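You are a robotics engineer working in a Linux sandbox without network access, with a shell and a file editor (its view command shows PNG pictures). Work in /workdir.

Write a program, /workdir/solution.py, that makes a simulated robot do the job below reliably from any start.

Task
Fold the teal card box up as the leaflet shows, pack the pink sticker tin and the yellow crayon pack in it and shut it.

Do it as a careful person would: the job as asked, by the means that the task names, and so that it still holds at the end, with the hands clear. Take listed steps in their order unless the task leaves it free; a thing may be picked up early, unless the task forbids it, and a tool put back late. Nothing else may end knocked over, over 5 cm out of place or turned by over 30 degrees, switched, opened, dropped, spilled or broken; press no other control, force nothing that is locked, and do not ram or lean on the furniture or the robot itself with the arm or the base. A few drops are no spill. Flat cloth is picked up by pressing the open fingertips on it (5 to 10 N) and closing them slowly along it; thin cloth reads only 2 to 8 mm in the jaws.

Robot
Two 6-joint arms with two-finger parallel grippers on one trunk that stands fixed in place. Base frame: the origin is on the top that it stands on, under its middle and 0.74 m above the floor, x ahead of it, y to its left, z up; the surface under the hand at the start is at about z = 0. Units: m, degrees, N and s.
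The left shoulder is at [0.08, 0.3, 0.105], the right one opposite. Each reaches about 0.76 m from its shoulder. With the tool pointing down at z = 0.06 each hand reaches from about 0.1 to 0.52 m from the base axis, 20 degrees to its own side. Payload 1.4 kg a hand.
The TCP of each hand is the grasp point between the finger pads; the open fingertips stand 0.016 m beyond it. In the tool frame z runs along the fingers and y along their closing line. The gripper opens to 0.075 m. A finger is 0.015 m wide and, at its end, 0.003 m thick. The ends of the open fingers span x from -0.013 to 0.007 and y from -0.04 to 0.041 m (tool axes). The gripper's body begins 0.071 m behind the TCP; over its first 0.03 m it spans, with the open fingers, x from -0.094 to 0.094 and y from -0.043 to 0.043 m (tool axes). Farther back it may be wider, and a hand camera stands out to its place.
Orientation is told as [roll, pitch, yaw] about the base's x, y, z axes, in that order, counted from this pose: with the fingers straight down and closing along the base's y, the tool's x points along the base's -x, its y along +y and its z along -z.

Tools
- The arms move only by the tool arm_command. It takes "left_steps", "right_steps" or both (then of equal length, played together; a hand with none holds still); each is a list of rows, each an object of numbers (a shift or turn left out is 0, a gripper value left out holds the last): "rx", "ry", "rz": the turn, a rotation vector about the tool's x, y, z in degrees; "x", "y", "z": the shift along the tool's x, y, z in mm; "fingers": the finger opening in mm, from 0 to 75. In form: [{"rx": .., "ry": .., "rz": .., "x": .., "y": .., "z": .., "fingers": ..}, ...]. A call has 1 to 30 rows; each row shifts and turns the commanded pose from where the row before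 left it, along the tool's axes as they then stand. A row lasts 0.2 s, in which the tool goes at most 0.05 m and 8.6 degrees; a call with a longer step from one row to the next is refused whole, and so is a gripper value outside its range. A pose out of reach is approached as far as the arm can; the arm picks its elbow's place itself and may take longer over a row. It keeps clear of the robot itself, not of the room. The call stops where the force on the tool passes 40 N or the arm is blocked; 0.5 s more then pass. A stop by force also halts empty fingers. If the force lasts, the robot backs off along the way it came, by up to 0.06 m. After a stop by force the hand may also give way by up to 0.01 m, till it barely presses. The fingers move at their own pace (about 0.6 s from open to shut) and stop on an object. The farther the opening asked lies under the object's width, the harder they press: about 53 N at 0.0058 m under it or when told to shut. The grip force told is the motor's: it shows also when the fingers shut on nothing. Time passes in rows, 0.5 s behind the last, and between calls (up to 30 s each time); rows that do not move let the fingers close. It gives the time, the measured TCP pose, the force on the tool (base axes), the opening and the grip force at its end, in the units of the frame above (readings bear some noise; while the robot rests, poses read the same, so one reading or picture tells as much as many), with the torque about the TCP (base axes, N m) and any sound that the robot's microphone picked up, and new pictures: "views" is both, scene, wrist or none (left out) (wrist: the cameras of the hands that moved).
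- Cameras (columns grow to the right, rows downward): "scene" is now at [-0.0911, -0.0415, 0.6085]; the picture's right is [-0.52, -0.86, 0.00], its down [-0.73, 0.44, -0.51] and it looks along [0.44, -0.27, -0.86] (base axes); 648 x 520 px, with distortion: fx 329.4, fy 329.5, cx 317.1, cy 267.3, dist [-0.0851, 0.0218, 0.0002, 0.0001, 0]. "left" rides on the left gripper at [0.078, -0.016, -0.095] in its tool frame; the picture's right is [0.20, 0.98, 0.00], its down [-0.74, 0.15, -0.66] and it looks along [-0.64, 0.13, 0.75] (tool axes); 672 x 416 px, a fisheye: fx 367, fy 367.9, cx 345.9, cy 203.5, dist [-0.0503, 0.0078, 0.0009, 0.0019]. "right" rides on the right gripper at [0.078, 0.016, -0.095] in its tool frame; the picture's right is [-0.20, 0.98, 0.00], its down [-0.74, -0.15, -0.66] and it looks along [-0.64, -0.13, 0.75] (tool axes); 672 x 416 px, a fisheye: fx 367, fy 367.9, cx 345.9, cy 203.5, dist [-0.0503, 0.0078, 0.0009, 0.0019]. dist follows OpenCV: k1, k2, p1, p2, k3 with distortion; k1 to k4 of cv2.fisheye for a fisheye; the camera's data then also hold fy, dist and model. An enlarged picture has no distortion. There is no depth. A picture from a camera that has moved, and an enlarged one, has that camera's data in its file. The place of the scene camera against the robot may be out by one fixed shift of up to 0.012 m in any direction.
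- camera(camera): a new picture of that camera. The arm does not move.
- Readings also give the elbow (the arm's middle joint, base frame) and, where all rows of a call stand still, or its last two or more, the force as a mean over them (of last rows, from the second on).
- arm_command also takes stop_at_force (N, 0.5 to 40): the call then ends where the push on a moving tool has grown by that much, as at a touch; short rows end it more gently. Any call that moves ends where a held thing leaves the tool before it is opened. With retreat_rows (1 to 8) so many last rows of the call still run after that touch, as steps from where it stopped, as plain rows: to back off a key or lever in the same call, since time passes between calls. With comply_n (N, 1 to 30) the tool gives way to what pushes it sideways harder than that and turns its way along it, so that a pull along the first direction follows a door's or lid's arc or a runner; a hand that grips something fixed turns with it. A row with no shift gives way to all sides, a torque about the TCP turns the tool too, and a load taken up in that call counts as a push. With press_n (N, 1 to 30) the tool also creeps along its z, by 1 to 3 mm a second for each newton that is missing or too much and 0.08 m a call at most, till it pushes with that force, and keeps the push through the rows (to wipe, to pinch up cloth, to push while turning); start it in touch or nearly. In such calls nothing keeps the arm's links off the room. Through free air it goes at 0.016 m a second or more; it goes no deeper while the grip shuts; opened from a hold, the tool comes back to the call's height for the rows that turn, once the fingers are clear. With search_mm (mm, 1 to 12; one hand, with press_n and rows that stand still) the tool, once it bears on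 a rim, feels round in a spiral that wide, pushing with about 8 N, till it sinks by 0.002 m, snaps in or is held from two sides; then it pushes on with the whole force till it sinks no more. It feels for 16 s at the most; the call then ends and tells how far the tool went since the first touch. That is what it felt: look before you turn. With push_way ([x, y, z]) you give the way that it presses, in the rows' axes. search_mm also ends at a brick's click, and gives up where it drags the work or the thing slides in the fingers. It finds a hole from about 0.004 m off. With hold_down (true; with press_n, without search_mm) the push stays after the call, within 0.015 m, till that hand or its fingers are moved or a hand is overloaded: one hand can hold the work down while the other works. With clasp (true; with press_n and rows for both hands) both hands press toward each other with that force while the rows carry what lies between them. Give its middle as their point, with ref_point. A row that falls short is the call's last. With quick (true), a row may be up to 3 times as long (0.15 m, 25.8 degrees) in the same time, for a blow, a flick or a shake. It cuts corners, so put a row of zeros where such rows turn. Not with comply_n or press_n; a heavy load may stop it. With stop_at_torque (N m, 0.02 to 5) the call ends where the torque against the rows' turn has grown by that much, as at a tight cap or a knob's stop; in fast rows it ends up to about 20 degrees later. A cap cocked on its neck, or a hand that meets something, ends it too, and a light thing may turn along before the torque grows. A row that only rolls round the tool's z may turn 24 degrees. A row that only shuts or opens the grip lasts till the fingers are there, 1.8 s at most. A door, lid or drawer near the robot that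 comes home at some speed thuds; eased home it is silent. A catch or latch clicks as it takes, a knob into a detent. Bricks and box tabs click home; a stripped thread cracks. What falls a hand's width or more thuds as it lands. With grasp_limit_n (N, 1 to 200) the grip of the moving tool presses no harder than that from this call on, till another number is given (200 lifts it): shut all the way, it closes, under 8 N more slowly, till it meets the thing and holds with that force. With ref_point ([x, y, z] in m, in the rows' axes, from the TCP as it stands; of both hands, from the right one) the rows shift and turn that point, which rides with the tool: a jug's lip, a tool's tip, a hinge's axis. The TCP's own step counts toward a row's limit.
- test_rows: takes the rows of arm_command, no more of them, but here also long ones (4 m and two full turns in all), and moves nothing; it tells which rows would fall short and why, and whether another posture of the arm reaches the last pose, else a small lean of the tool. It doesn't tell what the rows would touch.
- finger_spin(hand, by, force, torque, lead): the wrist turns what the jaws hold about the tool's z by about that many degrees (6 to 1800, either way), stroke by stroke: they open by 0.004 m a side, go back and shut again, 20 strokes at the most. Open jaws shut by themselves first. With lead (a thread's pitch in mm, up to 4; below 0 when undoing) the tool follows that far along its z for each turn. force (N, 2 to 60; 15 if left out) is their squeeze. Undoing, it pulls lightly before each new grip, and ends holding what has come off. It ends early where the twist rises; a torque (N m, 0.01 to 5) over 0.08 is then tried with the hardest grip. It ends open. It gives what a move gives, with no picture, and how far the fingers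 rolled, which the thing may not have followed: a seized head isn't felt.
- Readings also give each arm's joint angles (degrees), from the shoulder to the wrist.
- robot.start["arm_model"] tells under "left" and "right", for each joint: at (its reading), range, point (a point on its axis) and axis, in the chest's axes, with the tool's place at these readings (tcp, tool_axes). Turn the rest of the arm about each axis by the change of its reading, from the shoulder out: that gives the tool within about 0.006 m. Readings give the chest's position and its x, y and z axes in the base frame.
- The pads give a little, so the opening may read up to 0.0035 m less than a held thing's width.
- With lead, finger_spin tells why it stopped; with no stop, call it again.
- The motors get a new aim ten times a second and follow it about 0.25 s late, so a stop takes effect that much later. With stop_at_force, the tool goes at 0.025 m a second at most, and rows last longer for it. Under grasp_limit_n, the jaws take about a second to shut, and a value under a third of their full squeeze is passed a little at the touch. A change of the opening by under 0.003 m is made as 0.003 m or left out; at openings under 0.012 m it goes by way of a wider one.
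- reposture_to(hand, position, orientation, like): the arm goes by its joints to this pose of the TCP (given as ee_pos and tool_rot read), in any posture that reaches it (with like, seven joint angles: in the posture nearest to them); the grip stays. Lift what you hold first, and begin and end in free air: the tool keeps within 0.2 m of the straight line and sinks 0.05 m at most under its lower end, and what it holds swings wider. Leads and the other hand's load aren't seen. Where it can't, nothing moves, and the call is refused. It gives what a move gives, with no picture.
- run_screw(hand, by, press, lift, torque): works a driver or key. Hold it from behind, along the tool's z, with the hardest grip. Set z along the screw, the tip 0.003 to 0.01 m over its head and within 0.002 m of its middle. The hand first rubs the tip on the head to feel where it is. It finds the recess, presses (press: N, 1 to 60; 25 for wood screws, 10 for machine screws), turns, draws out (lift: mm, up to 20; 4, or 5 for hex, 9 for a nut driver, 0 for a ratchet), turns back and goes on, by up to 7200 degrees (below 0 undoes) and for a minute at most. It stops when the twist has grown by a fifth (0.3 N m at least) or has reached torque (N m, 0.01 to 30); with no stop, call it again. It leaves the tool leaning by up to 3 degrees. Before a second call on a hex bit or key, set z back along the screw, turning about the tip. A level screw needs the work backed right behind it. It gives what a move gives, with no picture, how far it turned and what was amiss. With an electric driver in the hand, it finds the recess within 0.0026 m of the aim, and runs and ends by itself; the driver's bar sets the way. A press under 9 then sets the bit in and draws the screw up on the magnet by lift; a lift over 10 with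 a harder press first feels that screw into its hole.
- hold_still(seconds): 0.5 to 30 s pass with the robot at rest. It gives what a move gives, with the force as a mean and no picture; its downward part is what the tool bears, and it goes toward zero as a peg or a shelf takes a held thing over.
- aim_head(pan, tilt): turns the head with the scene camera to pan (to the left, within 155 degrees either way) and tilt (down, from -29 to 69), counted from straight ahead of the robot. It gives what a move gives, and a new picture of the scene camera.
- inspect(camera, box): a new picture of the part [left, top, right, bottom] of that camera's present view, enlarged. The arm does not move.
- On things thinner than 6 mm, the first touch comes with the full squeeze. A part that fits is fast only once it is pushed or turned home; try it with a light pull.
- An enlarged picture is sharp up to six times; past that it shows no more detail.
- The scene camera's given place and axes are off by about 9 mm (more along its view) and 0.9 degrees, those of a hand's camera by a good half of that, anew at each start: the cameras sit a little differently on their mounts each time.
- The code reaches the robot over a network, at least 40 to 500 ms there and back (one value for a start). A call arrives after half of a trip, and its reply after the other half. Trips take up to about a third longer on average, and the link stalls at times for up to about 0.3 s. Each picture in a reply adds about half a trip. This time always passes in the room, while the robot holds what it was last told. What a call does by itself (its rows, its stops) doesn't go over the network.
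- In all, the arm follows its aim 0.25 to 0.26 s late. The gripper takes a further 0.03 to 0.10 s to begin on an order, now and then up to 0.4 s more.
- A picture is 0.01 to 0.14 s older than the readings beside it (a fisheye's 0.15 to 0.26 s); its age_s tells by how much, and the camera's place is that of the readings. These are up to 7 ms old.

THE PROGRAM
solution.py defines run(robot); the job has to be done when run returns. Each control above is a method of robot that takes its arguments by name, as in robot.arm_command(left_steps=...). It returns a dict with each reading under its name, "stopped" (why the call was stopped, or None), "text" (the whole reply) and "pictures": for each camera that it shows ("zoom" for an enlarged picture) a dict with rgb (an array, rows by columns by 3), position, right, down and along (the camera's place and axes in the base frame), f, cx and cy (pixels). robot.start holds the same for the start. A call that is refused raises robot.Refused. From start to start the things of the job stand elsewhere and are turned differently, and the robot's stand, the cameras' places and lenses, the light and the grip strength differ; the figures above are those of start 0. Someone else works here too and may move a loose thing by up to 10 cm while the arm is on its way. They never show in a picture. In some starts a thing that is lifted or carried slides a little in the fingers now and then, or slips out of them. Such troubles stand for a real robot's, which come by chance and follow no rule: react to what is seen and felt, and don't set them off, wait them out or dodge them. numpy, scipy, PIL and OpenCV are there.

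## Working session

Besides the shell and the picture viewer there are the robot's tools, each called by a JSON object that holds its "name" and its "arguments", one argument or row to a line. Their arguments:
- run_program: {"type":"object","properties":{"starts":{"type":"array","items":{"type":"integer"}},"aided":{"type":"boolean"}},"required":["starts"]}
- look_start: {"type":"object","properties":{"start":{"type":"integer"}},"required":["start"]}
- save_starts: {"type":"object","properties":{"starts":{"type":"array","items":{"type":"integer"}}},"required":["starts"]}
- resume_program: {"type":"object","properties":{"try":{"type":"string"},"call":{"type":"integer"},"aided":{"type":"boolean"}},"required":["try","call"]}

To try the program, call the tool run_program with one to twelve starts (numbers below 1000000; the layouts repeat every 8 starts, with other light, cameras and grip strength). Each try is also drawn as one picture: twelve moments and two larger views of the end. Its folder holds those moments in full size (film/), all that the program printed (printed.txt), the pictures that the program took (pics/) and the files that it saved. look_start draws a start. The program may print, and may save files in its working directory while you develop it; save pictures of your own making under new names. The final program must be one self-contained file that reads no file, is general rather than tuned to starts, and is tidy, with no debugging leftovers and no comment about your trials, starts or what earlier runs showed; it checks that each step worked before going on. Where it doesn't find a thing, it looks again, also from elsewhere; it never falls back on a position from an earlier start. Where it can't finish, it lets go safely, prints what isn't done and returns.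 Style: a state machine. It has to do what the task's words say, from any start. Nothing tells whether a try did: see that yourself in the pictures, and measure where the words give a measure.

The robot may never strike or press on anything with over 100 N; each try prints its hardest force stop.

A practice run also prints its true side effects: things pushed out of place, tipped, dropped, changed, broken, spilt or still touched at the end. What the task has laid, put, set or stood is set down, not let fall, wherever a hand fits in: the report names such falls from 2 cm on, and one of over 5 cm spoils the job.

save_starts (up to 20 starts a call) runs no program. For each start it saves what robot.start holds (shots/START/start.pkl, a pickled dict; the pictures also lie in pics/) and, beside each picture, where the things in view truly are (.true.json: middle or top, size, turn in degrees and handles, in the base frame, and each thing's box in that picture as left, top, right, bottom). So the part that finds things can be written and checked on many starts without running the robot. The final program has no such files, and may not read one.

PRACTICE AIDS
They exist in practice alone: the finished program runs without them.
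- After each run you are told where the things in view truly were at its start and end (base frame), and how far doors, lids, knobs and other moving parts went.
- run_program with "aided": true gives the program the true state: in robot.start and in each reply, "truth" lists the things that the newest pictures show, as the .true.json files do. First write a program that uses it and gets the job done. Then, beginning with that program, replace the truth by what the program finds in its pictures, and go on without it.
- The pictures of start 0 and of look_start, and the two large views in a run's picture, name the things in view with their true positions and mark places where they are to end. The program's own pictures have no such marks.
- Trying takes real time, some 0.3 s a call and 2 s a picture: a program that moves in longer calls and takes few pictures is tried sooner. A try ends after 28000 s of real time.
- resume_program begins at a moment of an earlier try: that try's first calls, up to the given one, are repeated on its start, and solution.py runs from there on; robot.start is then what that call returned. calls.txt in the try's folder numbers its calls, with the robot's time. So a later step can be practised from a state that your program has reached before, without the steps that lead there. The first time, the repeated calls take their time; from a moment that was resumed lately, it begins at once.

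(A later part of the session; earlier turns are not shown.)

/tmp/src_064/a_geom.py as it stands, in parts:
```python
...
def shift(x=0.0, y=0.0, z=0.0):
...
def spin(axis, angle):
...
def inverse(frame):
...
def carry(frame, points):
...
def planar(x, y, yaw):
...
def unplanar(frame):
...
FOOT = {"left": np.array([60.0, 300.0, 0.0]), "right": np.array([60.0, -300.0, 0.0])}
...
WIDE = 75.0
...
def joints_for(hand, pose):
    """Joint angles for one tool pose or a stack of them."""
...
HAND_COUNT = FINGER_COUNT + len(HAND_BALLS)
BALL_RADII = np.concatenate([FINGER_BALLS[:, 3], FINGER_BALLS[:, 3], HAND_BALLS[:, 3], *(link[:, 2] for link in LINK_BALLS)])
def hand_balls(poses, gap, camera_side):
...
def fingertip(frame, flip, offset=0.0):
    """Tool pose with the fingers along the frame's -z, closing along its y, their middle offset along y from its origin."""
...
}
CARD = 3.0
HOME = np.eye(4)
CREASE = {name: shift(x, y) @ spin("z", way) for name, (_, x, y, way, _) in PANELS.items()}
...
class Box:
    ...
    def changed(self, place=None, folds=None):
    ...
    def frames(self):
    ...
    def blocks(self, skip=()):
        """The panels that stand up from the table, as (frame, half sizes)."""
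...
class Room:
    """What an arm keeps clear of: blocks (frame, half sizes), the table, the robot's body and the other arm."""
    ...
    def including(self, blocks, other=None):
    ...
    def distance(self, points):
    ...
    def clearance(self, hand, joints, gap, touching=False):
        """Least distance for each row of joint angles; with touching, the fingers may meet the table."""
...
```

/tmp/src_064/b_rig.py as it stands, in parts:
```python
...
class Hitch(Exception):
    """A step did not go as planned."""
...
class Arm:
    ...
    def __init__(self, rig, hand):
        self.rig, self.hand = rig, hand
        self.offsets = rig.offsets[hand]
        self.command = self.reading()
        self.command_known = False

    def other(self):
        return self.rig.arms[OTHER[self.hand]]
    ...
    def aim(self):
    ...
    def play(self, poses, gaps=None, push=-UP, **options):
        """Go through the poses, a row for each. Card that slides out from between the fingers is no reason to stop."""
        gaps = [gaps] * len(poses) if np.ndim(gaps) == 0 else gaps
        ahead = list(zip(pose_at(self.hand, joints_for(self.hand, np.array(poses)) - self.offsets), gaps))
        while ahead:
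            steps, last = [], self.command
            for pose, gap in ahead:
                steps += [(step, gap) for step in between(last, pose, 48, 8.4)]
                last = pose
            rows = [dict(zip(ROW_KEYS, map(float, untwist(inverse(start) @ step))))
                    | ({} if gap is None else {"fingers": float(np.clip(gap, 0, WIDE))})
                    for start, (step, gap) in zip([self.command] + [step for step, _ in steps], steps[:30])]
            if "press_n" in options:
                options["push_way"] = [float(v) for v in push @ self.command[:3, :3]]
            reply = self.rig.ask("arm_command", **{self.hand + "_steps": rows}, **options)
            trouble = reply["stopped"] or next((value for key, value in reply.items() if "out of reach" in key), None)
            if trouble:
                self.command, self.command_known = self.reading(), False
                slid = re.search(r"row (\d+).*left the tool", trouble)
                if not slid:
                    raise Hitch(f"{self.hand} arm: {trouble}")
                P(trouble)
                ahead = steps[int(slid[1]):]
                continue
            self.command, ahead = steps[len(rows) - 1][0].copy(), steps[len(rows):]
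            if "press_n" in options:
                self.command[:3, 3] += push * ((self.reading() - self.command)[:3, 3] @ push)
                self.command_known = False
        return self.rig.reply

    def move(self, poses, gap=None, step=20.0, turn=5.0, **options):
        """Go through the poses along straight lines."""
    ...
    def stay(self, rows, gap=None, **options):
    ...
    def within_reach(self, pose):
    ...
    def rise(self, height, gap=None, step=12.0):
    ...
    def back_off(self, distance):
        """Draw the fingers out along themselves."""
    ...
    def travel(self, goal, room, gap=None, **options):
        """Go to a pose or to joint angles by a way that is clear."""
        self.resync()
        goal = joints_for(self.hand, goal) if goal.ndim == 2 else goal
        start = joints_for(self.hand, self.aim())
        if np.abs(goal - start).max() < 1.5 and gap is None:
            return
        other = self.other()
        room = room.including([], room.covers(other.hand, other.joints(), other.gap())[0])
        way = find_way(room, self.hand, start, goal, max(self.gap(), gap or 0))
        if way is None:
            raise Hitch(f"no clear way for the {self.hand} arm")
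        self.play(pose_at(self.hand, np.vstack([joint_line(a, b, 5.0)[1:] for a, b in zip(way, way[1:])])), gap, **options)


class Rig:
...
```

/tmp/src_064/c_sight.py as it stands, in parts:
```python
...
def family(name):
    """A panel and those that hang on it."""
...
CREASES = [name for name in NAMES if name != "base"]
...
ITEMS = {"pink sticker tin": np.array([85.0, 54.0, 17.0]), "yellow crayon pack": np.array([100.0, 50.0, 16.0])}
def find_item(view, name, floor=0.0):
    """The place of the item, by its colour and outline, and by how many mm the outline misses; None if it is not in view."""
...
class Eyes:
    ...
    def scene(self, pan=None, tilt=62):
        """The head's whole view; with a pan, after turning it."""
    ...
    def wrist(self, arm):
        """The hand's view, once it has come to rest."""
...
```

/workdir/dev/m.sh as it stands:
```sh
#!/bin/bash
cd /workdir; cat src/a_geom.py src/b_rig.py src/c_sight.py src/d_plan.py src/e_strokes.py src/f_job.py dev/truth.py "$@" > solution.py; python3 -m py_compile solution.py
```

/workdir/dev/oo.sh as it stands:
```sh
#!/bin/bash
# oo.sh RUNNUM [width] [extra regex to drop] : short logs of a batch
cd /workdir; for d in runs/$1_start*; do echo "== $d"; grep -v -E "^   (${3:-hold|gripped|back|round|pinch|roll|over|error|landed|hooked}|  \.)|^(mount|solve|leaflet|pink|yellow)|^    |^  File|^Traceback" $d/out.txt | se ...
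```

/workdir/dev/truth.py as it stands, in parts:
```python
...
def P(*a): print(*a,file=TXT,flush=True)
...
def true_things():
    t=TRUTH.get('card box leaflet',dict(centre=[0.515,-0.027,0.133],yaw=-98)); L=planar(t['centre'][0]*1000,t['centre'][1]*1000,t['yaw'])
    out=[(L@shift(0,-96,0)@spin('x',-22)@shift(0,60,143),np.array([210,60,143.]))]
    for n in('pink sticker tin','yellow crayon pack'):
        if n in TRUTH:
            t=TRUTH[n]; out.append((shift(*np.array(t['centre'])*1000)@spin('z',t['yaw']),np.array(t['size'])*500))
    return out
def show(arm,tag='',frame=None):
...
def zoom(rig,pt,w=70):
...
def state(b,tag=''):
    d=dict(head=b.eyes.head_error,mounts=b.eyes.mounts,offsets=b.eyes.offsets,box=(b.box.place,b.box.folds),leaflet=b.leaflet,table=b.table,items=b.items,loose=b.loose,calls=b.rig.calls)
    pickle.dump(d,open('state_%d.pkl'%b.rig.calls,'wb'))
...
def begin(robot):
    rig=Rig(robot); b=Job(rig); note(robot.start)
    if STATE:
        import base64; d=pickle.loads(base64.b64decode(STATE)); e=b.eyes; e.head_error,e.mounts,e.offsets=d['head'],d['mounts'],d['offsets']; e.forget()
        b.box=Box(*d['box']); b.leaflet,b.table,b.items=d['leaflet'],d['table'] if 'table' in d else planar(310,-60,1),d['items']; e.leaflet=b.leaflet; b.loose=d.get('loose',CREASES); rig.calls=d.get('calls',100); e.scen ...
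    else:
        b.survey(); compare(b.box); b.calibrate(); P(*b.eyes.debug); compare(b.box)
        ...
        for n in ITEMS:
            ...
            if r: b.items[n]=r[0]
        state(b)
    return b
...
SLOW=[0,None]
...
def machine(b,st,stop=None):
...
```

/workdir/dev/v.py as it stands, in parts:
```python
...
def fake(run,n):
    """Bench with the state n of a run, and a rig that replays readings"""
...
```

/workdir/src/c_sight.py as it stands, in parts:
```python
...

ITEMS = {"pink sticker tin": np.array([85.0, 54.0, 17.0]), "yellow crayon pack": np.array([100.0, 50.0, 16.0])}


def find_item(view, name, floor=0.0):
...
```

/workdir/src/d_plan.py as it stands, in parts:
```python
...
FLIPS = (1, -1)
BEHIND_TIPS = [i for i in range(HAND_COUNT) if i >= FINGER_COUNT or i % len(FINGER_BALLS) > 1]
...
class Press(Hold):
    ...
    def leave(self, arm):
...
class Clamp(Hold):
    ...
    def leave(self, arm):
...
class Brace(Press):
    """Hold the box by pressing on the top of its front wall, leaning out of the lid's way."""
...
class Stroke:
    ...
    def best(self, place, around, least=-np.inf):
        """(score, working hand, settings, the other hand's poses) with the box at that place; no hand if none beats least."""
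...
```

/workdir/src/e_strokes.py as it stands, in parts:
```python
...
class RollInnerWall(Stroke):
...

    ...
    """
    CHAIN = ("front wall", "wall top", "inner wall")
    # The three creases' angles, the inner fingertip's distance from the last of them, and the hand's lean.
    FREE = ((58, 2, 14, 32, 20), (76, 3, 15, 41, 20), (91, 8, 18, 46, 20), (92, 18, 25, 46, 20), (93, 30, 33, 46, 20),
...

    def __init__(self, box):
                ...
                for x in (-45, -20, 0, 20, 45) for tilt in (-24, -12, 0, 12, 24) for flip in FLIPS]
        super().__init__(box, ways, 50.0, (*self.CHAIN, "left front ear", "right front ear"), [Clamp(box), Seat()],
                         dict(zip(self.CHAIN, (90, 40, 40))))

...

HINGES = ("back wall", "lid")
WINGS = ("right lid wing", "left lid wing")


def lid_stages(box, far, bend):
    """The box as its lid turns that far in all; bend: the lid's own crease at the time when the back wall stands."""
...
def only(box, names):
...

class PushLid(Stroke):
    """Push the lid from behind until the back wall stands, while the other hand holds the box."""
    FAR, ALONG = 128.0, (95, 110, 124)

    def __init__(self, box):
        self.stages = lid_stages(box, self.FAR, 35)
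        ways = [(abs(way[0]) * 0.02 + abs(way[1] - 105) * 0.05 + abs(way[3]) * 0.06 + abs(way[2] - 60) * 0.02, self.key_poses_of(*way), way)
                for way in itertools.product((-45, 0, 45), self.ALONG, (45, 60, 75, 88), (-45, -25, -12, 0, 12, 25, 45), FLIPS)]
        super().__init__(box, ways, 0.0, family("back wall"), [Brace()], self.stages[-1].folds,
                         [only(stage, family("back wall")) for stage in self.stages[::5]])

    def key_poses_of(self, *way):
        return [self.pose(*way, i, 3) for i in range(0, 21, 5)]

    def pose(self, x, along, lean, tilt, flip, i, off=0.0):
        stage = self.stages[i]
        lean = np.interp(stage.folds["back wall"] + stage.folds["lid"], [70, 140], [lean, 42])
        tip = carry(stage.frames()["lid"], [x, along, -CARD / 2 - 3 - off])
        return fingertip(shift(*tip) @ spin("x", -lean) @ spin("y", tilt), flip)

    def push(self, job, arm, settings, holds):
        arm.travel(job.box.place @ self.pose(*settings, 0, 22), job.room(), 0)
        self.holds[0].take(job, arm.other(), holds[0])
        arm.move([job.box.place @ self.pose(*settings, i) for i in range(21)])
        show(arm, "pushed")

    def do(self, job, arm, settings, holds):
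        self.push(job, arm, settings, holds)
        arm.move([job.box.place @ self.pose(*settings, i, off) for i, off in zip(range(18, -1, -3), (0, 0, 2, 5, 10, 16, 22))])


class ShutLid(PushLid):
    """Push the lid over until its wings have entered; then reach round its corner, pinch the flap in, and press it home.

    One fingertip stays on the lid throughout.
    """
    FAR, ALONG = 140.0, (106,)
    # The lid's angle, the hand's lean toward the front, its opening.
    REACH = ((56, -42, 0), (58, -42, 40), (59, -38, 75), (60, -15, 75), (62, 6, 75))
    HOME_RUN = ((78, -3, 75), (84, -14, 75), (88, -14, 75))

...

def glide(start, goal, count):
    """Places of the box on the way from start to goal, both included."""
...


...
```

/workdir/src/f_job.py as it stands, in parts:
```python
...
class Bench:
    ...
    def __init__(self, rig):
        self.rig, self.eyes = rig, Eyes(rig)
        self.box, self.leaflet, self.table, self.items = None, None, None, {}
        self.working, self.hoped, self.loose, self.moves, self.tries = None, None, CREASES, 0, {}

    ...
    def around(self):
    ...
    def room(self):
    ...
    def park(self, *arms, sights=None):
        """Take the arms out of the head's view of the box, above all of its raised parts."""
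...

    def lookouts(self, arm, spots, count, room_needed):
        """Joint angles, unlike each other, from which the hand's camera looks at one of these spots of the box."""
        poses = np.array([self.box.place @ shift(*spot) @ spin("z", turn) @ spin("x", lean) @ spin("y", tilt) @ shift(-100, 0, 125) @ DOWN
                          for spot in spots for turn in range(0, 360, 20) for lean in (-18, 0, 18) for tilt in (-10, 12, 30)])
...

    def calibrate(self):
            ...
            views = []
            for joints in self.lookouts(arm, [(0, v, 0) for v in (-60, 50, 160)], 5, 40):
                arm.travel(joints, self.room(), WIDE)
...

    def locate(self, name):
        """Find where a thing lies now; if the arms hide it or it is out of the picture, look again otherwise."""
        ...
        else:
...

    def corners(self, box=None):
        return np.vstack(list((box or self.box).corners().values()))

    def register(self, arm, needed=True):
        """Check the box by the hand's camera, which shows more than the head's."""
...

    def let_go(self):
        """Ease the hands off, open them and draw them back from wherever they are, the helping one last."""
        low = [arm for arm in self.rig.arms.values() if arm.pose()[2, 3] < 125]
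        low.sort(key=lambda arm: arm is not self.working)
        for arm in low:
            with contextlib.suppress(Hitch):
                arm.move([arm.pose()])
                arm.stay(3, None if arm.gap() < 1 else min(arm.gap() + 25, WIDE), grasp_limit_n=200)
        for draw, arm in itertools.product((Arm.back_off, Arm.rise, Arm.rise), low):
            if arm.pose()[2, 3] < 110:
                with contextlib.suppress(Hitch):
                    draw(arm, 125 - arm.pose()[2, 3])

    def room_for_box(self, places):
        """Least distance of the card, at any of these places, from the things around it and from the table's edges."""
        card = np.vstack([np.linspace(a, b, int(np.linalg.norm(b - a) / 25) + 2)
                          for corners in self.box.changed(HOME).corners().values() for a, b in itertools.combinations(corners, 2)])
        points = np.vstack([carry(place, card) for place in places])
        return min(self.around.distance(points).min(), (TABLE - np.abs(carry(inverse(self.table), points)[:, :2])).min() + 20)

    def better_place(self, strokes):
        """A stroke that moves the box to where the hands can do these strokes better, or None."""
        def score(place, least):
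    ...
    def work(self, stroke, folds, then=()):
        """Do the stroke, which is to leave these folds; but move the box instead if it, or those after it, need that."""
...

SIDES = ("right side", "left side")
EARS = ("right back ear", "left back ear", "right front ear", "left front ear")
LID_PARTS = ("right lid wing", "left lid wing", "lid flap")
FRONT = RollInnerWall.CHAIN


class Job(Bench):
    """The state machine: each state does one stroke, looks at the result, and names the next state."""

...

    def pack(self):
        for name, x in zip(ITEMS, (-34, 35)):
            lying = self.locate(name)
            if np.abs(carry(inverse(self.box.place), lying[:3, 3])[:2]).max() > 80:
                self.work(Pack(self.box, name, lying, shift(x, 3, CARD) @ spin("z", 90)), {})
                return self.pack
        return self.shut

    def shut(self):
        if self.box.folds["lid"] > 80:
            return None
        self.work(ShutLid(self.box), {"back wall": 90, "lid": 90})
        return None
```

```bash
cd /workdir; ls runs/067_start6/pics | grep png | tr '\n' ' '; python3 dev/mont.py 3 0.8 runs/067_start6/pics/779_scene.png runs/067_start6/pics/780_scene.png runs/067_start6/pics/781_scene.png runs/067_start6/pics/782_scene.png runs/067_start6/pics/783_scene.png start0/pics/000_scene.png; dev/oo.sh 067 200 | tail -70
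```

```text
696_zoom.png 697_scene.png 703_right.png 720_zoom.png 723_right.png 741_zoom.png 744_right.png 747_left.png 759_zoom.png 760_scene.png 761_zoom.png 778_zoom.png 779_scene.png 780_scene.png 781_scene.png 782_scene.png 783_scene.png 785_scene.png 786_scene.png 787_zoom.png 788_scene.png 789_scene.png 790_scene.png 791_scene.png 792_scene.png 793_scene.png 794_scene.png 795_zoom.png 796_scene.png 797_scene.png 798_scene.png 799_scene.png 800_scene.png 801_scene.png 802_scene.png 803_zoom.png 804_scene.png 805_scene.png 806_scene.png 807_scene.png 808_scene.png 809_scene.png 810_scene.png 811_zoom.png 812_scene.png 813_scene.png 814_scene.png 815_scene.png 816_scene.png 817_scene.png 818_scene.png 819_zoom.png 838_scene.png 839_zoom.png 856_zoom.png 857_scene.png 858_zoom.png 865_zoom.png 866_scene.png 867_zoom.png 873_zoom.png 874_scene.png 875_zoom.png 877_left.png 882_zoom.png 883_scene.png 884_zoom.png 896_zoom.png 897_scene.png 898_zoom.png  up l tip [-91.9 100.4 125.6] lag [-4.6 6 2 ] F [-1.5 4.7 -4.6] gap 3.1 box 259 6 -21 0 llw=85 l=-6 bw=72
 bent l tip [-91.9 132.7 97.8] lag [-4.5 10.6 6.9] F [-0.2 -0.1 5.4] gap 3.1 box 259 6 -21 0 llw=84 l=38 bw=30
 look 457 0.91 [259 7 -20] bw-3 l+4 lf-3 | bw=23 l=13 llw=85 S 697
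-- PushLid 10.5 left (0, 95, 75, -25, 1) [-0 -79]
 pushed l tip [0.9 19.7 135.8] lag [-0.3 2.1 -1.6] F [-2.1 2.1 -1.2] gap 0.0 box 261 16 -20 0 l=42 bw=90
 look 513 0.96 [261 16 -20] wt+3 rlw+3 | bw=37 l=16 S 714
 locate pink sticker tin None (([177.9, -409.7, 125.3]), (27.8)) [0.169, -0.439, 0.009] 30.0
 locate pink sticker tin None (([177.8, -409.7, 125.2]), (27.7)) [0.169, -0.439, 0.009] 30.0
 locate pink sticker tin -35 None [0.169, -0.439, 0.009] 30.0
 locate pink sticker tin -35 None [0.169, -0.439, 0.009] 30.0
 locate pink sticker tin 35 None [0.169, -0.439, 0.009] 30.0
 locate pink sticker tin 35 None [0.169, -0.439, 0.009] 30.0
HITCH pack the pink sticker tin is not in view
 look 508 0.95 [261 16 -20] rlw+3 | S 723
 locate pink sticker tin None (([187.5, -404 , 126.3]), (27.8)) [0.169, -0.439, 0.009] 30.0
 locate pink sticker tin None (([188.2, -404.2, 126.3]), (27.8)) [0.169, -0.439, 0.009] 30.0
 locate pink sticker tin -35 None [0.169, -0.439, 0.009] 30.0
 locate pink sticker tin -35 None [0.169, -0.439, 0.009] 30.0
 locate pink sticker tin 35 None [0.169, -0.439, 0.009] 30.0
 locate pink sticker tin 35 None [0.169, -0.439, 0.009] 30.0
HITCH pack the pink sticker tin is not in view
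 look 508 0.95 [261 16 -20] rlw+3 | S 731
 locate pink sticker tin None (([187.5, -403.9, 126.6]), (28.0)) [0.169, -0.439, 0.009] 30.0
 locate pink sticker tin None (([187.7, -403.9, 126.6]), (28.0)) [0.169, -0.439, 0.009] 30.0
 locate pink sticker tin -35 None [0.169, -0.439, 0.009] 30.0
 locate pink sticker tin -35 None [0.169, -0.439, 0.009] 30.0
 locate pink sticker tin 35 None [0.169, -0.439, 0.009] 30.0
 locate pink sticker tin 35 None [0.169, -0.439, 0.009] 30.0
HITCH pack the pink sticker tin is not in view
 look 511 0.95 [261 16 -20] rlw+3 | S 739
 locate pink sticker tin None (([187.2, -403.1, 127.2]), (28.7)) [0.169, -0.439, 0.009] 30.0
 locate pink sticker tin None (([186.9, -403.1, 126.9]), (28.6)) [0.169, -0.439, 0.009] 30.0
 locate pink sticker tin -35 None [0.169, -0.439, 0.009] 30.0
 locate pink sticker tin -35 None [0.169, -0.439, 0.009] 30.0
 locate pink sticker tin 35 None [0.169, -0.439, 0.009] 30.0
 locate pink sticker tin 35 None [0.169, -0.439, 0.009] 30.0
HITCH pack the pink sticker tin is not in view
 look 510 0.95 [261 16 -20] rlw+3 | S 747
 locate pink sticker tin None (([187.9, -404.1, 126.3]), (27.7)) [0.169, -0.439, 0.009] 30.0
 locate pink sticker tin None (([188 , -404.1, 126.2]), (27.7)) [0.169, -0.439, 0.009] 30.0
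 locate pink sticker tin -35 None [0.169, -0.439, 0.009] 30.0
 locate pink sticker tin -35 None [0.169, -0.439, 0.009] 30.0
 locate pink sticker tin 35 None [0.169, -0.439, 0.009] 30.0
 locate pink sticker tin 35 None [0.169, -0.439, 0.009] 30.0
HITCH pack the pink sticker tin is not in view
 look 508 0.95 [261 16 -20] rlw+3 | S 755
-- ShutLid 11.2 left (0, 106, 75, -25, 1) [-0 -79]
 pushed l tip [0.5 -7.1 129.8] lag [0.5 1.3 -1.5] F [1.4 2.2 1 ] gap 0.0 box 265 27 -20 0 llw=87 l=54 bw=90
 left l tip [-0 -6.5 129.9] lag [0.3 1 -1.4] F [1.1 0.7 0.5] gap 0.0 box 265 26 -20 0 llw=87 l=54 bw=90
 astride l tip [0.2 -27.4 107.2] lag [0.2 -2.3 0.3] F [-2.4 2.3 -0.1] gap 74.8 box 253 -6 -20 0 lf=102 llw=88 l=57 bw=90
HITCH shut left arm: row 3 (row 3: the arm would meet the other arm; short by 0.006 m and 2.0 degrees)
reposture_to refused: it found no way there; nothing moved
 look 128 0.02 [298 302 20] rbe+3 wt+4 iw-3 bw+36 l+17 llw+22 lf-15 | rbe=89 bw=50 l=32 lf=116 S 793
-- ShutLid 8.3 left (45, 106, 45, -45, 1) [-0 -79]
HITCH shut right arm: row 24 (row 24: the arm would meet the other arm; short by 0.011 m and 2.0 degrees)
 look 217 0.22 [323 314 22] rbe-18 lbe+18 wt+4 iw-3 bw+68 l-18 rlw-31 llw-74 lf-60 | lf=172 S 802
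MOVE [310.8 239.3 9.4] -2.5
-- Carry 20.0 left
STOPPED row 8 (left hand):  45 N 
HITCH shut left arm: row 8 (left hand):  45 N 
 look 267 0.28 [379 212 23] rbe-91 lbe+9 wt+4 iw-3 bw+84 l-27 rlw-7 llw-11 lf-76 | rbe=92 lbe=94 bw=37 l=26 lf=97 S 810
MOVE [337.6 259 -21.2] -9.6
-- Carry 20.0 left
 closer 36 0.14 16 0.06
 register left 36 0.14 [-2.6 5.4 2.7]
HITCH shut the box is not where it was seen
 look 279 0.15 [471 160 38] rbe-126 lbe-67 wt+4 iw-3 bw+75 l-12 rlw-7 llw-91 lf-108 | bw=42 lf=102 S 819
-- ShutLid 12.6 left (0, 106, 60, -25, 1) [0 -79]
HITCH shut the holding hand has missed the box
 look 198 0.05 [477 182 37] rbe-126 lbe-79 wt+4 iw-3 bw+63 l+9 rlw-78 llw-96 lf-15 | S 833
```

View /tmp/m0.png

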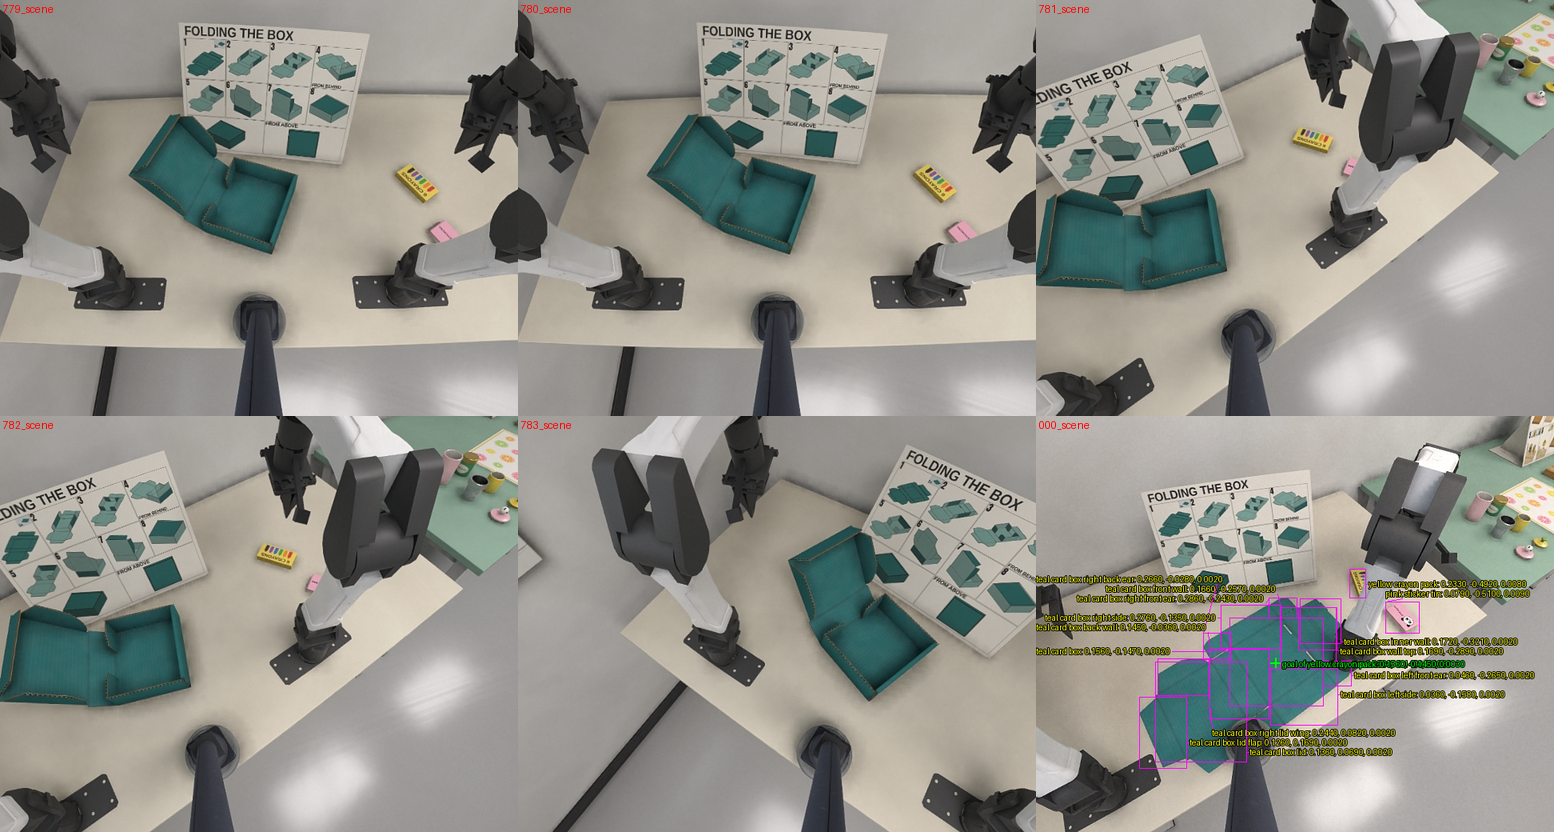

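```bash
cd /workdir; cp -r src /tmp/src_067; python3 - <<'EOF'
import re
p='src/e_strokes.py'; s=open(p).read()
a=s.index('class PushLid(Stroke):'); b=s.index('def glide(')
s=s[:a]+'''class PushLid(Stroke):
    """Push the lid from behind until the back wall stands, while the other hand holds the box."""
    FAR, ALONG, GAP = 128.0, (95, 110, 124), 0.0

    def __init__(self, box):
        self.stages = lid_stages(box, self.FAR, 35)
        ways = [(abs(way[0]) * 0.02 + abs(way[1] - 105) * 0.05 + abs(way[3]) * 0.06 + abs(way[2] - 60) * 0.02, self.key_poses_of(*way), way)
                for way in itertools.product((-45, 0, 45), self.ALONG, (45, 60, 75, 88), (-45, -25, -12, 0, 12, 25, 45), FLIPS)]
        super().__init__(box, ways, self.GAP, family("back wall"), [Brace()], self.stages[-1].folds,
                         [only(stage, family("back wall")) for stage in self.stages[::5]])

    def key_poses_of(self, *way):
        return [self.pose(*way, i, 3) for i in range(0, 21, 5)]

    def pose(self, x, along, lean, tilt, flip, i, off=0.0):
        stage = self.stages[i]
        lean = np.interp(stage.folds["back wall"] + stage.folds["lid"], [70, 140], [lean, 42])
        tip = carry(stage.frames()["lid"], [x, along, -CARD / 2 - (1 if self.GAP else 3) - off])
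        return fingertip(shift(*tip) @ spin("x", -lean) @ spin("y", tilt), flip, -self.GAP / 2)

    def push(self, job, arm, settings, holds):
        arm.travel(job.box.place @ self.pose(*settings, 0, 22), job.room(), self.GAP)
        self.holds[0].take(job, arm.other(), holds[0])
        arm.move([job.box.place @ self.pose(*settings, i) for i in range(21)])
        show(arm, "pushed")

    def do(self, job, arm, settings, holds):
        self.push(job, arm, settings, holds)
        arm.move([job.box.place @ self.pose(*settings, i, off) for i, off in zip(range(18, -1, -3), (0, 0, 2, 5, 10, 16, 22))])


class ShutLid(PushLid):
    """Push the lid over until its wings have entered; then reach round its corner, pinch the flap in, and press it home.

    The rear fingertip stays on the lid throughout.
    """
    FAR, ALONG, GAP = 136.0, (118,), 62.0

    def key_poses_of(self, *way):
        return super().key_poses_of(*way) + [self.astride(way, *station) for station in ((58, 2, 62), (79, 21, 32), (90, -14, 48))]

    def astride(self, way, angle, lean, gap):
        """The hand's pose for the lid's angle, its own lean toward the front, and its opening."""
        x, along, _, tilt, flip = way
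        tip = carry(self.stages[-1].changed(folds={"lid": angle}).frames()["lid"], [x, along, -CARD / 2 - 1])
        return fingertip(shift(*tip) @ spin("x", lean) @ spin("y", np.interp(lean, [-42, -15], [tilt, np.clip(tilt, -12, 12)])), flip, -gap / 2)

    def do(self, job, arm, settings, holds):
        def lead(gap, *stations):
            arm.move([job.box.place @ self.astride(settings, angle, lean, gap)
                      for a, b in zip(stations, stations[1:]) for angle, lean in np.linspace(a, b, 7)[1:]])

        self.push(job, arm, settings, holds)
        self.holds[0].leave(arm.other())
        job.box = self.stages[-1].changed(job.box.place)
        job.park(arm.other())
        show(arm, "left")
        lead(self.GAP, (self.FAR - 90, -44), (54, -20), (58, 2))
        show(arm, "astride")
        zoom(job.rig, job.box.place[:3, 3], 110)
        arm.stay(10, 0, grasp_limit_n=3)
        show(arm, "pinch")
        gap = arm.gap()
        job.box = job.box.changed(job.box.place @ shift(0, (gap - self.GAP) / 2))
        lead(gap, (58, 2), (69, 12), (79, 21))
        show(arm, "entered")
        zoom(job.rig, job.box.place[:3, 3], 110)
        arm.stay(2, gap + 16, grasp_limit_n=200)
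        show(arm, "opened")
        job.box = job.box.changed(job.box.place @ shift(0, 8))
        lead(gap + 16, (79, 21), (81, 0), (86, -14))
        for force in (6, 12, 18):
            arm.stay(6, press_n=force)
            show(arm, "press")
        arm.rise(40)
        show(arm, "SET")


class Pack(Stroke):
    """Take a thing across its width and set it down on the box's floor."""
    GRIP = 25

    def __init__(self, box, name, lying, goals):
        self.name, self.lying = name, lying
        grips = [(abs(tilt) * 0.15, fingertip(shift(z=0.16 * abs(tilt)) @ spin("y", tilt), flip))
                 for tilt in (0, -12, 12, -24, 24, -36, 36) for flip in FLIPS]
        super().__init__(box, [(cost + extra, [shift(z=height) @ end @ grip for height in (75, 3)], (grip, end))
                               for cost, grip in grips for extra, goal in goals for end in (goal, goal @ spin("z", 180))],
                         64.0, SIDES)

    def key_poses(self, place):
        taken = np.array([[shift(z=height) @ self.lying @ grip for height in (65, 20)] for grip, _ in self.settings])
        return np.concatenate([taken, place @ self.poses], 1)

    def do(self, job, arm, settings, holds):
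        grip, end = settings
        lying = self.take(job, arm, grip)
        try:
            self.bring(job, arm, shift(z=85) @ job.box.place @ end @ grip)
            job.register(arm, needed=False)
        except Hitch:
            if self.is_held(arm):
                self.bring(job, arm, shift(z=75) @ lying @ grip)
                self.set_down(job, arm, lying, grip)
            raise
        self.set_down(job, arm, job.box.place @ end, grip)

    def take(self, job, arm, grip):
        arm.travel(shift(z=65) @ self.lying @ grip, job.room(), WIDE)
        seen = find_item(job.eyes.wrist(arm), self.name)
        P("   item", seen and (unplanar(seen[0]), seen[1]), unplanar(self.lying), TRUTH[self.name]["centre"], TRUTH[self.name]["yaw"])
        if seen is None or seen[1] > CLEARLY:
            raise Hitch(f"the {self.name} is not under the hand")
        lying = job.items[self.name] = max((seen[0], seen[0] @ spin("z", 180)), key=lambda place: place[:2, 0] @ self.lying[:2, 0])
        if np.linalg.norm((lying - self.lying)[:2, 3]) > 25 or abs(unplanar(inverse(self.lying) @ lying)[2]) > 15:
            raise Hitch(f"the {self.name} has been moved")
        arm.move([shift(z=height) @ lying @ grip for height in (35, 35, 8)])
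        arm.stay(5, press_n=3)
        show(arm, "down", lying)
        if (arm.pose() - lying @ grip)[2, 3] > 9:
            raise Hitch(f"the fingers are not beside the {self.name}")
        arm.play([shift(z=4) @ arm.aim()] * 7, 0, grasp_limit_n=self.GRIP)
        show(arm, "gripped", lying)
        self.check_grip(arm)
        arm.loaded = True
        del job.items[self.name]
        arm.rise(70)
        return lying

    def bring(self, job, arm, pose):
        self.check_grip(arm)
        arm.travel(pose, Room([(frame, half + 25) for frame, half in job.room().blocks], job.rig.offsets))
        self.check_grip(arm)

    def set_down(self, job, arm, place, grip):
        arm.move([shift(z=height) @ place @ grip for height in (75, 75, 14)])
        arm.stay(7, press_n=3)
        show(arm, "set")
        arm.play([shift(z=2) @ arm.aim()] * 2, ITEMS[self.name][1] + 11, grasp_limit_n=200)
        job.items[self.name], arm.loaded = place, False
        arm.rise(80)

    def is_held(self, arm):
        return abs(arm.gap() - ITEMS[self.name][1]) < 8

    def check_grip(self, arm):
        if not self.is_held(arm):
            raise Hitch(f"the {self.name} is not in the hand")


'''+s[b:]
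s=s.replace('''HINGES = ("back wall", "lid")
WINGS = ("right lid wing", "left lid wing")


''','')
s=s.replace('''    CHAIN = ("front wall", "wall top", "inner wall")
''','').replace('self.CHAIN','FRONT')
open(p,'w').write(s)

p='src/a_geom.py'; s=open(p).read()
s=s.replace('''CARD = 3.0
''','''SIDES = ("right side", "left side")
EARS = ("right back ear", "left back ear", "right front ear", "left front ear")
FRONT = ("front wall", "wall top", "inner wall")
HINGES = ("back wall", "lid")
LID_PARTS = ("right lid wing", "left lid wing", "lid flap")
CARD = 3.0
''')
open(p,'w').write(s)

p='src/b_rig.py'; s=open(p).read()
s=s.replace('''        self.command_known = False

    def other''','''        self.command_known, self.engaged, self.loaded = False, False, False

    def other''')
s=s.replace('''        gaps = [gaps] * len(poses) if np.ndim(gaps) == 0 else gaps
''','''        gaps, self.engaged = [gaps] * len(poses) if np.ndim(gaps) == 0 else gaps, True
''')
s=s.replace('''for a, b in zip(way, way[1:])])), gap, **options)
''','''for a, b in zip(way, way[1:])])), gap, **options)
        self.engaged = False
''')
open(p,'w').write(s)

p='src/c_sight.py'; s=open(p).read()
s=s.replace('''"yellow crayon pack": np.array([100.0, 50.0, 16.0])}
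''','''"yellow crayon pack": np.array([100.0, 50.0, 16.0])}
CLEARLY = 3.0
''')
open(p,'w').write(s)

p='src/f_job.py'; s=open(p).read()
a=s.index('SIDES = ("right side"'); b=s.index('class Job(')
s=s[:a]+s[b:]
s=s.replace('''    def lookouts(self, arm, spots, count, room_needed):
        """Joint angles, unlike each other, from which the hand's camera looks at one of these spots of the box."""
        poses = np.array([self.box.place @ shift(*spot) @ spin("z", turn)''','''    def lookouts(self, arm, spots, count, room_needed):
        """Joint angles, unlike each other, from which the hand's camera looks at one of these spots."""
        poses = np.array([shift(*spot) @ spin("z", turn)''')
s=s.replace("self.lookouts(arm, [(0, v, 0) for v in (-60, 50, 160)], 5, 40)","self.lookouts(arm, carry(self.box.place, [(0, v, 0) for v in (-60, 50, 160)]), 5, 40)")
a=s.index('    def locate(self, name):'); b=s.index('    def corners(self')
s=s[:a]+'''    def views_of(self, spot, count):
        """Pictures by the hands' cameras, the nearer hand's first, of a spot that the head can't see well."""
        for arm in sorted(self.rig.arms.values(), key=lambda arm: np.linalg.norm(spot - FOOT[arm.hand])):
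            for joints in self.lookouts(arm, [spot], count, 20):
                arm.travel(joints, self.room(), WIDE)
                yield self.eyes.wrist(arm)
            self.park(arm)

    def locate(self, name):
        """Find where a thing lies now: with the head, then from close by wherever it was glimpsed or last seen, then all over."""
        def spots():
            yield from (place[:3, 3] for place in glimpses[:1] + known)
            yield from carry(self.table, [(u, v, 0) for u in (-190, 30) for v in range(-500, 501, 250)])

        def shown_by(view):
            seen = find_item(view, name)
            P("   locate", name, seen and (unplanar(seen[0]), round(seen[1], 1)), TRUTH[name]["centre"], TRUTH[name]["yaw"])
            if seen:
                glimpses.insert(0, seen[0])
            return seen and seen[1] < CLEARLY

        glimpses, known = [], [self.items[name]] if name in self.items else []
        found = shown_by(self.eyes.scene())
        for spot in () if found else spots():
            if np.hypot(*spot[:2]) < 700 and (found := any(map(shown_by, self.views_of(spot, 2)))):
                break
        self.park()
        if not found:
            raise Hitch(f"the {name} is not in view")
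        self.items[name] = glimpses[0]
        return glimpses[0]

'''+s[b:]
a=s.index('    def let_go(self):'); b=s.index('    def room_for_box(')
s=s[:a]+'''    def let_go(self):
        """Set down what is carried, ease the hands off, open them and draw them back, the helping one last."""
        arms = sorted((arm for arm in self.rig.arms.values() if arm.engaged or arm.loaded), key=lambda arm: arm is not self.working)
        for arm in arms:
            for _ in range(4):
                if arm.loaded and arm.gap() > 30 and arm.pose()[2, 3] > 20:
                    with contextlib.suppress(Hitch):
                        arm.stay(20, press_n=3)
            with contextlib.suppress(Hitch):
                arm.move([arm.within_reach(arm.pose())])
            with contextlib.suppress(Hitch):
                arm.stay(3, None if arm.gap() < 1 else min(arm.gap() + 25, WIDE), grasp_limit_n=200)
            arm.loaded = False
        for arm in arms:
            with contextlib.suppress(Hitch):
                arm.back_off(np.clip(125 - arm.pose()[2, 3], 45, 80))
        for arm in arms * 2:
            if arm.pose()[2, 3] < 110:
                with contextlib.suppress(Hitch):
                    arm.rise(125 - arm.pose()[2, 3])

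'''+s[b:]
a=s.index('    def pack(self):'); b=s.index('    def shut(self):')
s=s[:a]+'''    def pack(self):
        name = next((name for name in ITEMS if name not in self.packed), None)
        if name is None:
            return self.shut
        inside = inverse(self.box.place) @ self.locate(name)
        corners = carry(inside, ITEMS[name] * [(u, v, 0) for u in (-0.5, 0.5) for v in (-0.5, 0.5)])
        if (np.abs(corners[:, :2]) < [92, 82]).all():
            self.packed[name] = inside
            del self.items[name]
        else:
            self.work(Pack(self.box, name, self.items[name], self.free_places(name)), {})
        return self.pack

    def free_places(self, name):
        """Places on the box's floor for a thing, with their costs: beside the other one, failing that on top of it."""
        places = [(0, shift(x, 3, CARD) @ spin("z", 90)) for x in (-37, 37)] + [(3, shift(0, y, CARD)) for y in (-31, 37)]
        for other, place in self.packed.items():
            taken = Room([(place, ITEMS[other] * [0.5, 0.5, 1])], None)
            rim = (ITEMS[name] + [6, 18, 0]) * [(u, v, 0) for u in np.linspace(-0.5, 0.5, 9) for v in np.linspace(-0.5, 0.5, 5)]
            places = ([(cost, goal) for cost, goal in places if taken.distance(carry(goal, rim)).min() > 0]
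                      or [(0, shift(z=CARD + ITEMS[other][2]) @ place)])
        return places

'''+s[b:]
s=s.replace("self.box, self.leaflet, self.table, self.items = None, None, None, {}","self.box, self.leaflet, self.table, self.items, self.packed = None, None, None, {}, {}")
open(p,'w').write(s)

p='dev/truth.py'; s=open(p).read()
s=s.replace("items=b.items,loose","items=b.items,packed=b.packed,loose").replace("b.loose=d.get('loose',CREASES);","b.loose=d.get('loose',CREASES); b.packed=d.get('packed',{});")
open(p,'w').write(s)
EOF
grep -n "CHAIN\|WINGS" src/*.py; cat dev/m.sh dev/st.sh dev/py.sh dev/oo.sh
cat > /tmp/x.py <<'EOF'
def main(b):
    machine(b,b.pack,'shut')
    state(b); P('STATE',b.rig.calls)
    SLOW[0]=4
    b.shut()
EOF
dev/m.sh /tmp/x.py
cat > /tmp/t.py <<'EOF'
from v import *
b,S=fake('067_start6',714); b.box=b.box.changed(); print(b.items.keys())
t=time.time(); st=ShutLid(b.box); r=st.best(b.box.place,b.around); print(r[:3],time.time()-t)
for far in (128,132,140,144):
    ShutLid.FAR=far; st=ShutLid(b.box); r=st.best(b.box.place,b.around); print(far,r[:3])
b.__class__=Job
for n,pl in (('pink sticker tin',planar(169,-439,30)),('yellow crayon pack',planar(328,-404,32))):
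    b.items[n]=pl
    st=Pack(b.box,n,pl,b.free_places(n)); r=st.best(b.box.place,b.around); print(r[:2],r[2] and unplanar(r[2][1]))
    print([len(b.lookouts(a,[pl[:3,3]],2,20)) for a in b.rig.arms.values()])
EOF
dev/py.sh /tmp/t.py
```

```text
src/c_sight.py:348:DRAWINGS = [(u, w) for u in (-147, -50, 48, 151) for w in (142, 230)] + [(u + aside, 52) for u in (-100, 101) for aside in (-22, 22)]
src/c_sight.py:351:LOW_DRAWINGS = ([(-151, 59), (-111, 91), (-48, 67), (-49, 45), (-86, 17), (-150, 43)], [(64, 16), (138, 16), (138, 84), (64, 84)])
src/c_sight.py:357:    spots = [(u, w + up) for u, w in DRAWINGS for up in (-12, 12)] + MARGINS
src/c_sight.py:358:    weights = np.repeat([1.0, -0.7], [2 * len(DRAWINGS), len(MARGINS)])
src/c_sight.py:362:    rim, outward = map(np.vstack, zip(*(along_outline(np.array(drawing, float), 8) for drawing in LOW_DRAWINGS)))
src/c_sight.py:403:    for blob in cv2.findContours(own, cv2.RETR_EXTERNAL, cv2.CHAIN_APPROX_NONE)[0]:
#!/bin/bash
cd /workdir; cat src/a_geom.py src/b_rig.py src/c_sight.py src/d_plan.py src/e_strokes.py src/f_job.py dev/truth.py "$@" > solution.py; python3 -m py_compile solution.py
#!/bin/bash
# st.sh RUN N : embed that run's state_N.pkl
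cd /workdir; echo "STATE='$(base64 -w0 runs/$1/state_$2.pkl)'" >> solution.py
#!/bin/bash
PYTHONPATH=$PYTHONPATH:/workdir/dev python3 "$@"
#!/bin/bash
# oo.sh RUNNUM [width] [extra regex to drop] : short logs of a batch
cd /workdir; for d in runs/$1_start*; do echo "== $d"; grep -v -E "^   (${3:-hold|gripped|back|round|pinch|roll|over|error|landed|hooked}|  \.)|^(mount|solve|leaflet|pink|yellow)|^    |^  File|^Traceback" $d/out.txt | sed -E 's/array|np.float64//g; s/ at \[/ [/; s/\| STATE/S/; s/ err \[[^]]*\]//; s/ +/ /g; s/\[ /[/g; s/\. / /g; s/\.\]/]/g; s/ call [0-9]+//; s/stopped in row/row/; s/the force on the tool passed its limit at//; s/\(the readings.*//' | cut -c1-${2:-150}; done
dict_keys(['pink sticker tin', 'yellow crayon pack'])
(np.float64(1.3139353810829562), 'left', (0, 118, 60, -25, 1)) 0.2001497745513916
128 (np.float64(1.3139353810829562), 'left', (0, 118, 60, -25, 1))
132 (np.float64(1.3139353810829562), 'left', (0, 118, 60, -25, 1))
140 (np.float64(0.7139353810829565), 'left', (0, 118, 60, -25, 1))
144 (np.float64(-0.386064618917044), 'left', (0, 118, 60, -25, 1))
(np.float64(7.1017098825307885), 'right') [37.  3. 90.]
[0, 2]
(np.float64(9.481076052592428), 'right') [-37.   3.  90.]
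[0, 2]
```

```bash
cd /workdir; cat > /tmp/t.py <<'EOF'
from v import *
b,S=fake('067_start6',714)
st=ShutLid(b.box); print(len(st.costs),st.costs[:10],st.settings[:10])
i=st.settings.index((0,118,60,-25,1)); print(st.costs[i])
room=b.around.including(b.box.blocks(st.touched))
J=joints_for('left',b.box.place@st.poses[i]); print(J, room.clearance('left',J,62,True))
H=hand_balls(st.poses[i],62,0)
for k,r in enumerate(st.swept):
    d=r.distance(H[k])-BALL_RADII[:HAND_COUNT]; d=d[BEHIND_TIPS]; print(k,d.min(),BEHIND_TIPS[d.argmin()])
EOF
dev/py.sh /tmp/t.py
```

```text
146 [0.9 0.9 1.2 1.2 1.2 1.2 1.4 1.4 1.7 1.7] [(0, 118, 75, 0, 1), (0, 118, 75, 0, -1), (0, 118, 60, 0, 1), (0, 118, 60, 0, -1), (0, 118, 88, 0, 1), (0, 118, 88, 0, -1), (0, 118, 60, -12, 1), (0, 118, 60, 12, -1), (0, 118, 75, -12, 1), (0, 118, 75, -12, -1)]
2.48924187238199
[[ 12.3   3.6 110.8  71.4 -62.9  20.4]
 [  2.6  -7.4 114.1  60.4 -61.3  -0.3]
 [-12.6 -16.1 117.2  46.8 -50.6 -21.7]
 [-29.1 -17.8 118.7  37.6 -36.4 -35.6]
 [-41.6 -14.7 119.7  31.6 -24.2 -42.3]
 [-61.7  22.1  73.8  76.5   9.5 -41.7]
 [-67.8  37.6  63.2  87.1  22.8 -48.1]
 [-56.8  13.4  99.9  48.7  -3.4 -39.8]] [46.4 61.7 63.  63.  63.  49.9  5.7 16.7]
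0 5.66075812761801 11
1 15.169668196593264 2
2 18.57006344430812 2
3 20.306901799762883 2
4 20.257598551898738 2
```

```bash
cd /workdir; sed -i 's/np.clip(tilt, -12, 12)/np.clip(tilt, -25, 25)/; s/(79, 21, 32)/(79, 14, 32)/; s/(69, 12), (79, 21))/(70, 14), (79, 14))/; s/lead(gap + 16, (79, 21)/lead(gap + 16, (79, 14)/' src/e_strokes.py; dev/m.sh /tmp/x.py; cat > /tmp/t.py <<'EOF'
from v import *
b,S=fake('067_start6',714)
st=ShutLid(b.box); print(st.best(b.box.place,b.around)[:3])
EOF
dev/py.sh /tmp/t.py; dev/st.sh 067_start6 714
```

```text
(np.float64(7.804621051418916), 'left', (0, 118, 60, -25, 1))
```

{"name": "resume_program", "arguments": {
  "try": "067_start6",
  "call": 714,
  "aided": true
}}

```text
start 6: the program ran to its end; ended at 1781 s after 109 calls; force stops 0; side effects: mail box front is still touched; mail box flap is still touched; picture: runs/068_start6/film.png
truly, at the start (base frame, m): teal card box middle [0.214, -0.122, 0.002], turned 1.0 degrees; pink sticker tin middle [0.169, -0.439, 0.009], turned 30.0 degrees; teal card box inside top [0.214, -0.12, 0.003], turned 1.0 degrees; yellow crayon pack middle [0.328, -0.404, 0.008], turned 32.0 degrees; teal card box right lid wing middle [0.321, 0.099, 0.002], turned to 0.0 degrees (shut 90.0, open 0.0); teal card box lid flap middle [0.211, 0.196, 0.002], turned to 0.0 degrees (shut 90.0, open 0.0); teal card box lid middle [0.212, 0.095, 0.002], turned to 0.0 degrees (shut 90.0, open 0.0); teal card box right back ear middle [0.334, -0.013, 0.002], turned to 0.0 degrees (shut 90.0, open 0.0); card box leaflet middle [0.515, -0.027, 0.133], turned -98.0 degrees; teal card box left lid wing middle [0.102, 0.097, 0.002], turned to 0.0 degrees (shut 90.0, open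 0.0); teal card box back wall middle [0.213, -0.011, 0.002], turned to -0.0 degrees (shut 90.0, open 0.0); teal card box inner wall middle [0.216, -0.297, 0.002], turned to -0.0 degrees (shut 90.0, open 0.0); teal card box wall top middle [0.216, -0.265, 0.002], turned to -0.0 degrees (shut 90.0, open 0.0); teal card box left front ear middle [0.095, -0.231, 0.002], turned to -0.0 degrees (shut 90.0, open 0.0); teal card box right side middle [0.335, -0.12, 0.002], turned to -0.0 degrees (shut 90.0, open 0.0); teal card box front wall middle [0.215, -0.232, 0.002], turned to -0.0 degrees (shut 90.0, open 0.0)
truly, at the end (base frame, m): teal card box middle [0.166, -0.147, 0.002], turned -30.0 degrees; pink sticker tin middle [0.194, -0.486, 0.009], turned 30.0 degrees; teal card box inside top [0.167, -0.145, 0.003], turned -30.0 degrees; yellow crayon pack middle [0.328, -0.404, 0.008], turned 32.0 degrees; teal card box lid flap middle [0.287, 0.064, 0.115], turned to 94.4 degrees (shut 90.0, open 0.0); teal card box lid middle [0.266, 0.026, 0.05], turned to 36.9 degrees (shut 90.0, open 0.0); teal card box right lid wing middle [0.337, -0.028, 0.07], turned to 84.7 degrees (shut 90.0, open 0.0); teal card box left lid wing middle [0.183, 0.061, 0.07], turned to 85.5 degrees (shut 90.0, open 0.0); teal card box back wall middle [0.221, -0.051, 0.002], turned to 1.2 degrees (shut 90.0, open 0.0); teal card box right back ear middle [0.258, -0.111, 0.031], turned to 92.4 degrees (shut 90.0, open 0.0); teal card box left back ear middle [0.149, -0.05, 0.031], turned to 94.4 degrees (shut 90.0, open 0.0); card box leaflet middle [0.515, -0.027, 0.133], turned -98.0 degrees; teal card box right front ear middle [0.181, -0.246, 0.031], turned to 89.6 degrees (shut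 90.0, open 0.0); teal card box right side middle [0.245, -0.193, 0.031], turned to 89.1 degrees (shut 90.0, open 0.0); teal card box left side middle [0.086, -0.101, 0.031], turned to 89.1 degrees (shut 90.0, open 0.0); teal card box wall top middle [0.126, -0.215, 0.06], turned to 86.3 degrees (shut 90.0, open 0.0)
truly, parts that move: teal card box right lid wing turns from 90 (shut) to 0 (open) degrees: 0 at the start, 0 to 87.4 on the way, 84.7 at the end; teal card box lid flap turns from 90 (shut) to 0 (open) degrees: 0 at the start, 0 to 108.1 on the way, 94.4 at the end; teal card box lid turns from 90 (shut) to 0 (open) degrees: 0 at the start, -26 to 81.5 on the way, 36.9 at the end; teal card box right back ear turns from 90 (shut) to 0 (open) degrees: 0 at the start, 0 to 172 on the way, 92.4 at the end; teal card box left lid wing turns from 90 (shut) to 0 (open) degrees: 0 at the start, 0 to 91 on the way, 85.5 at the end; teal card box back wall turns from 90 (shut) to 0 (open) degrees: -0 at the start, -0.1 to 91.1 on the way, 1.2 at the end; teal card box inner wall turns from 90 (shut) to 0 (open) degrees: -0 at the start, -0 to 92.8 on the way, 92.8 at the end; teal card box wall top turns from 90 (shut) to 0 (open) degrees: -0 at the start, -0 to 88.8 on the way, 86.3 at the end
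```

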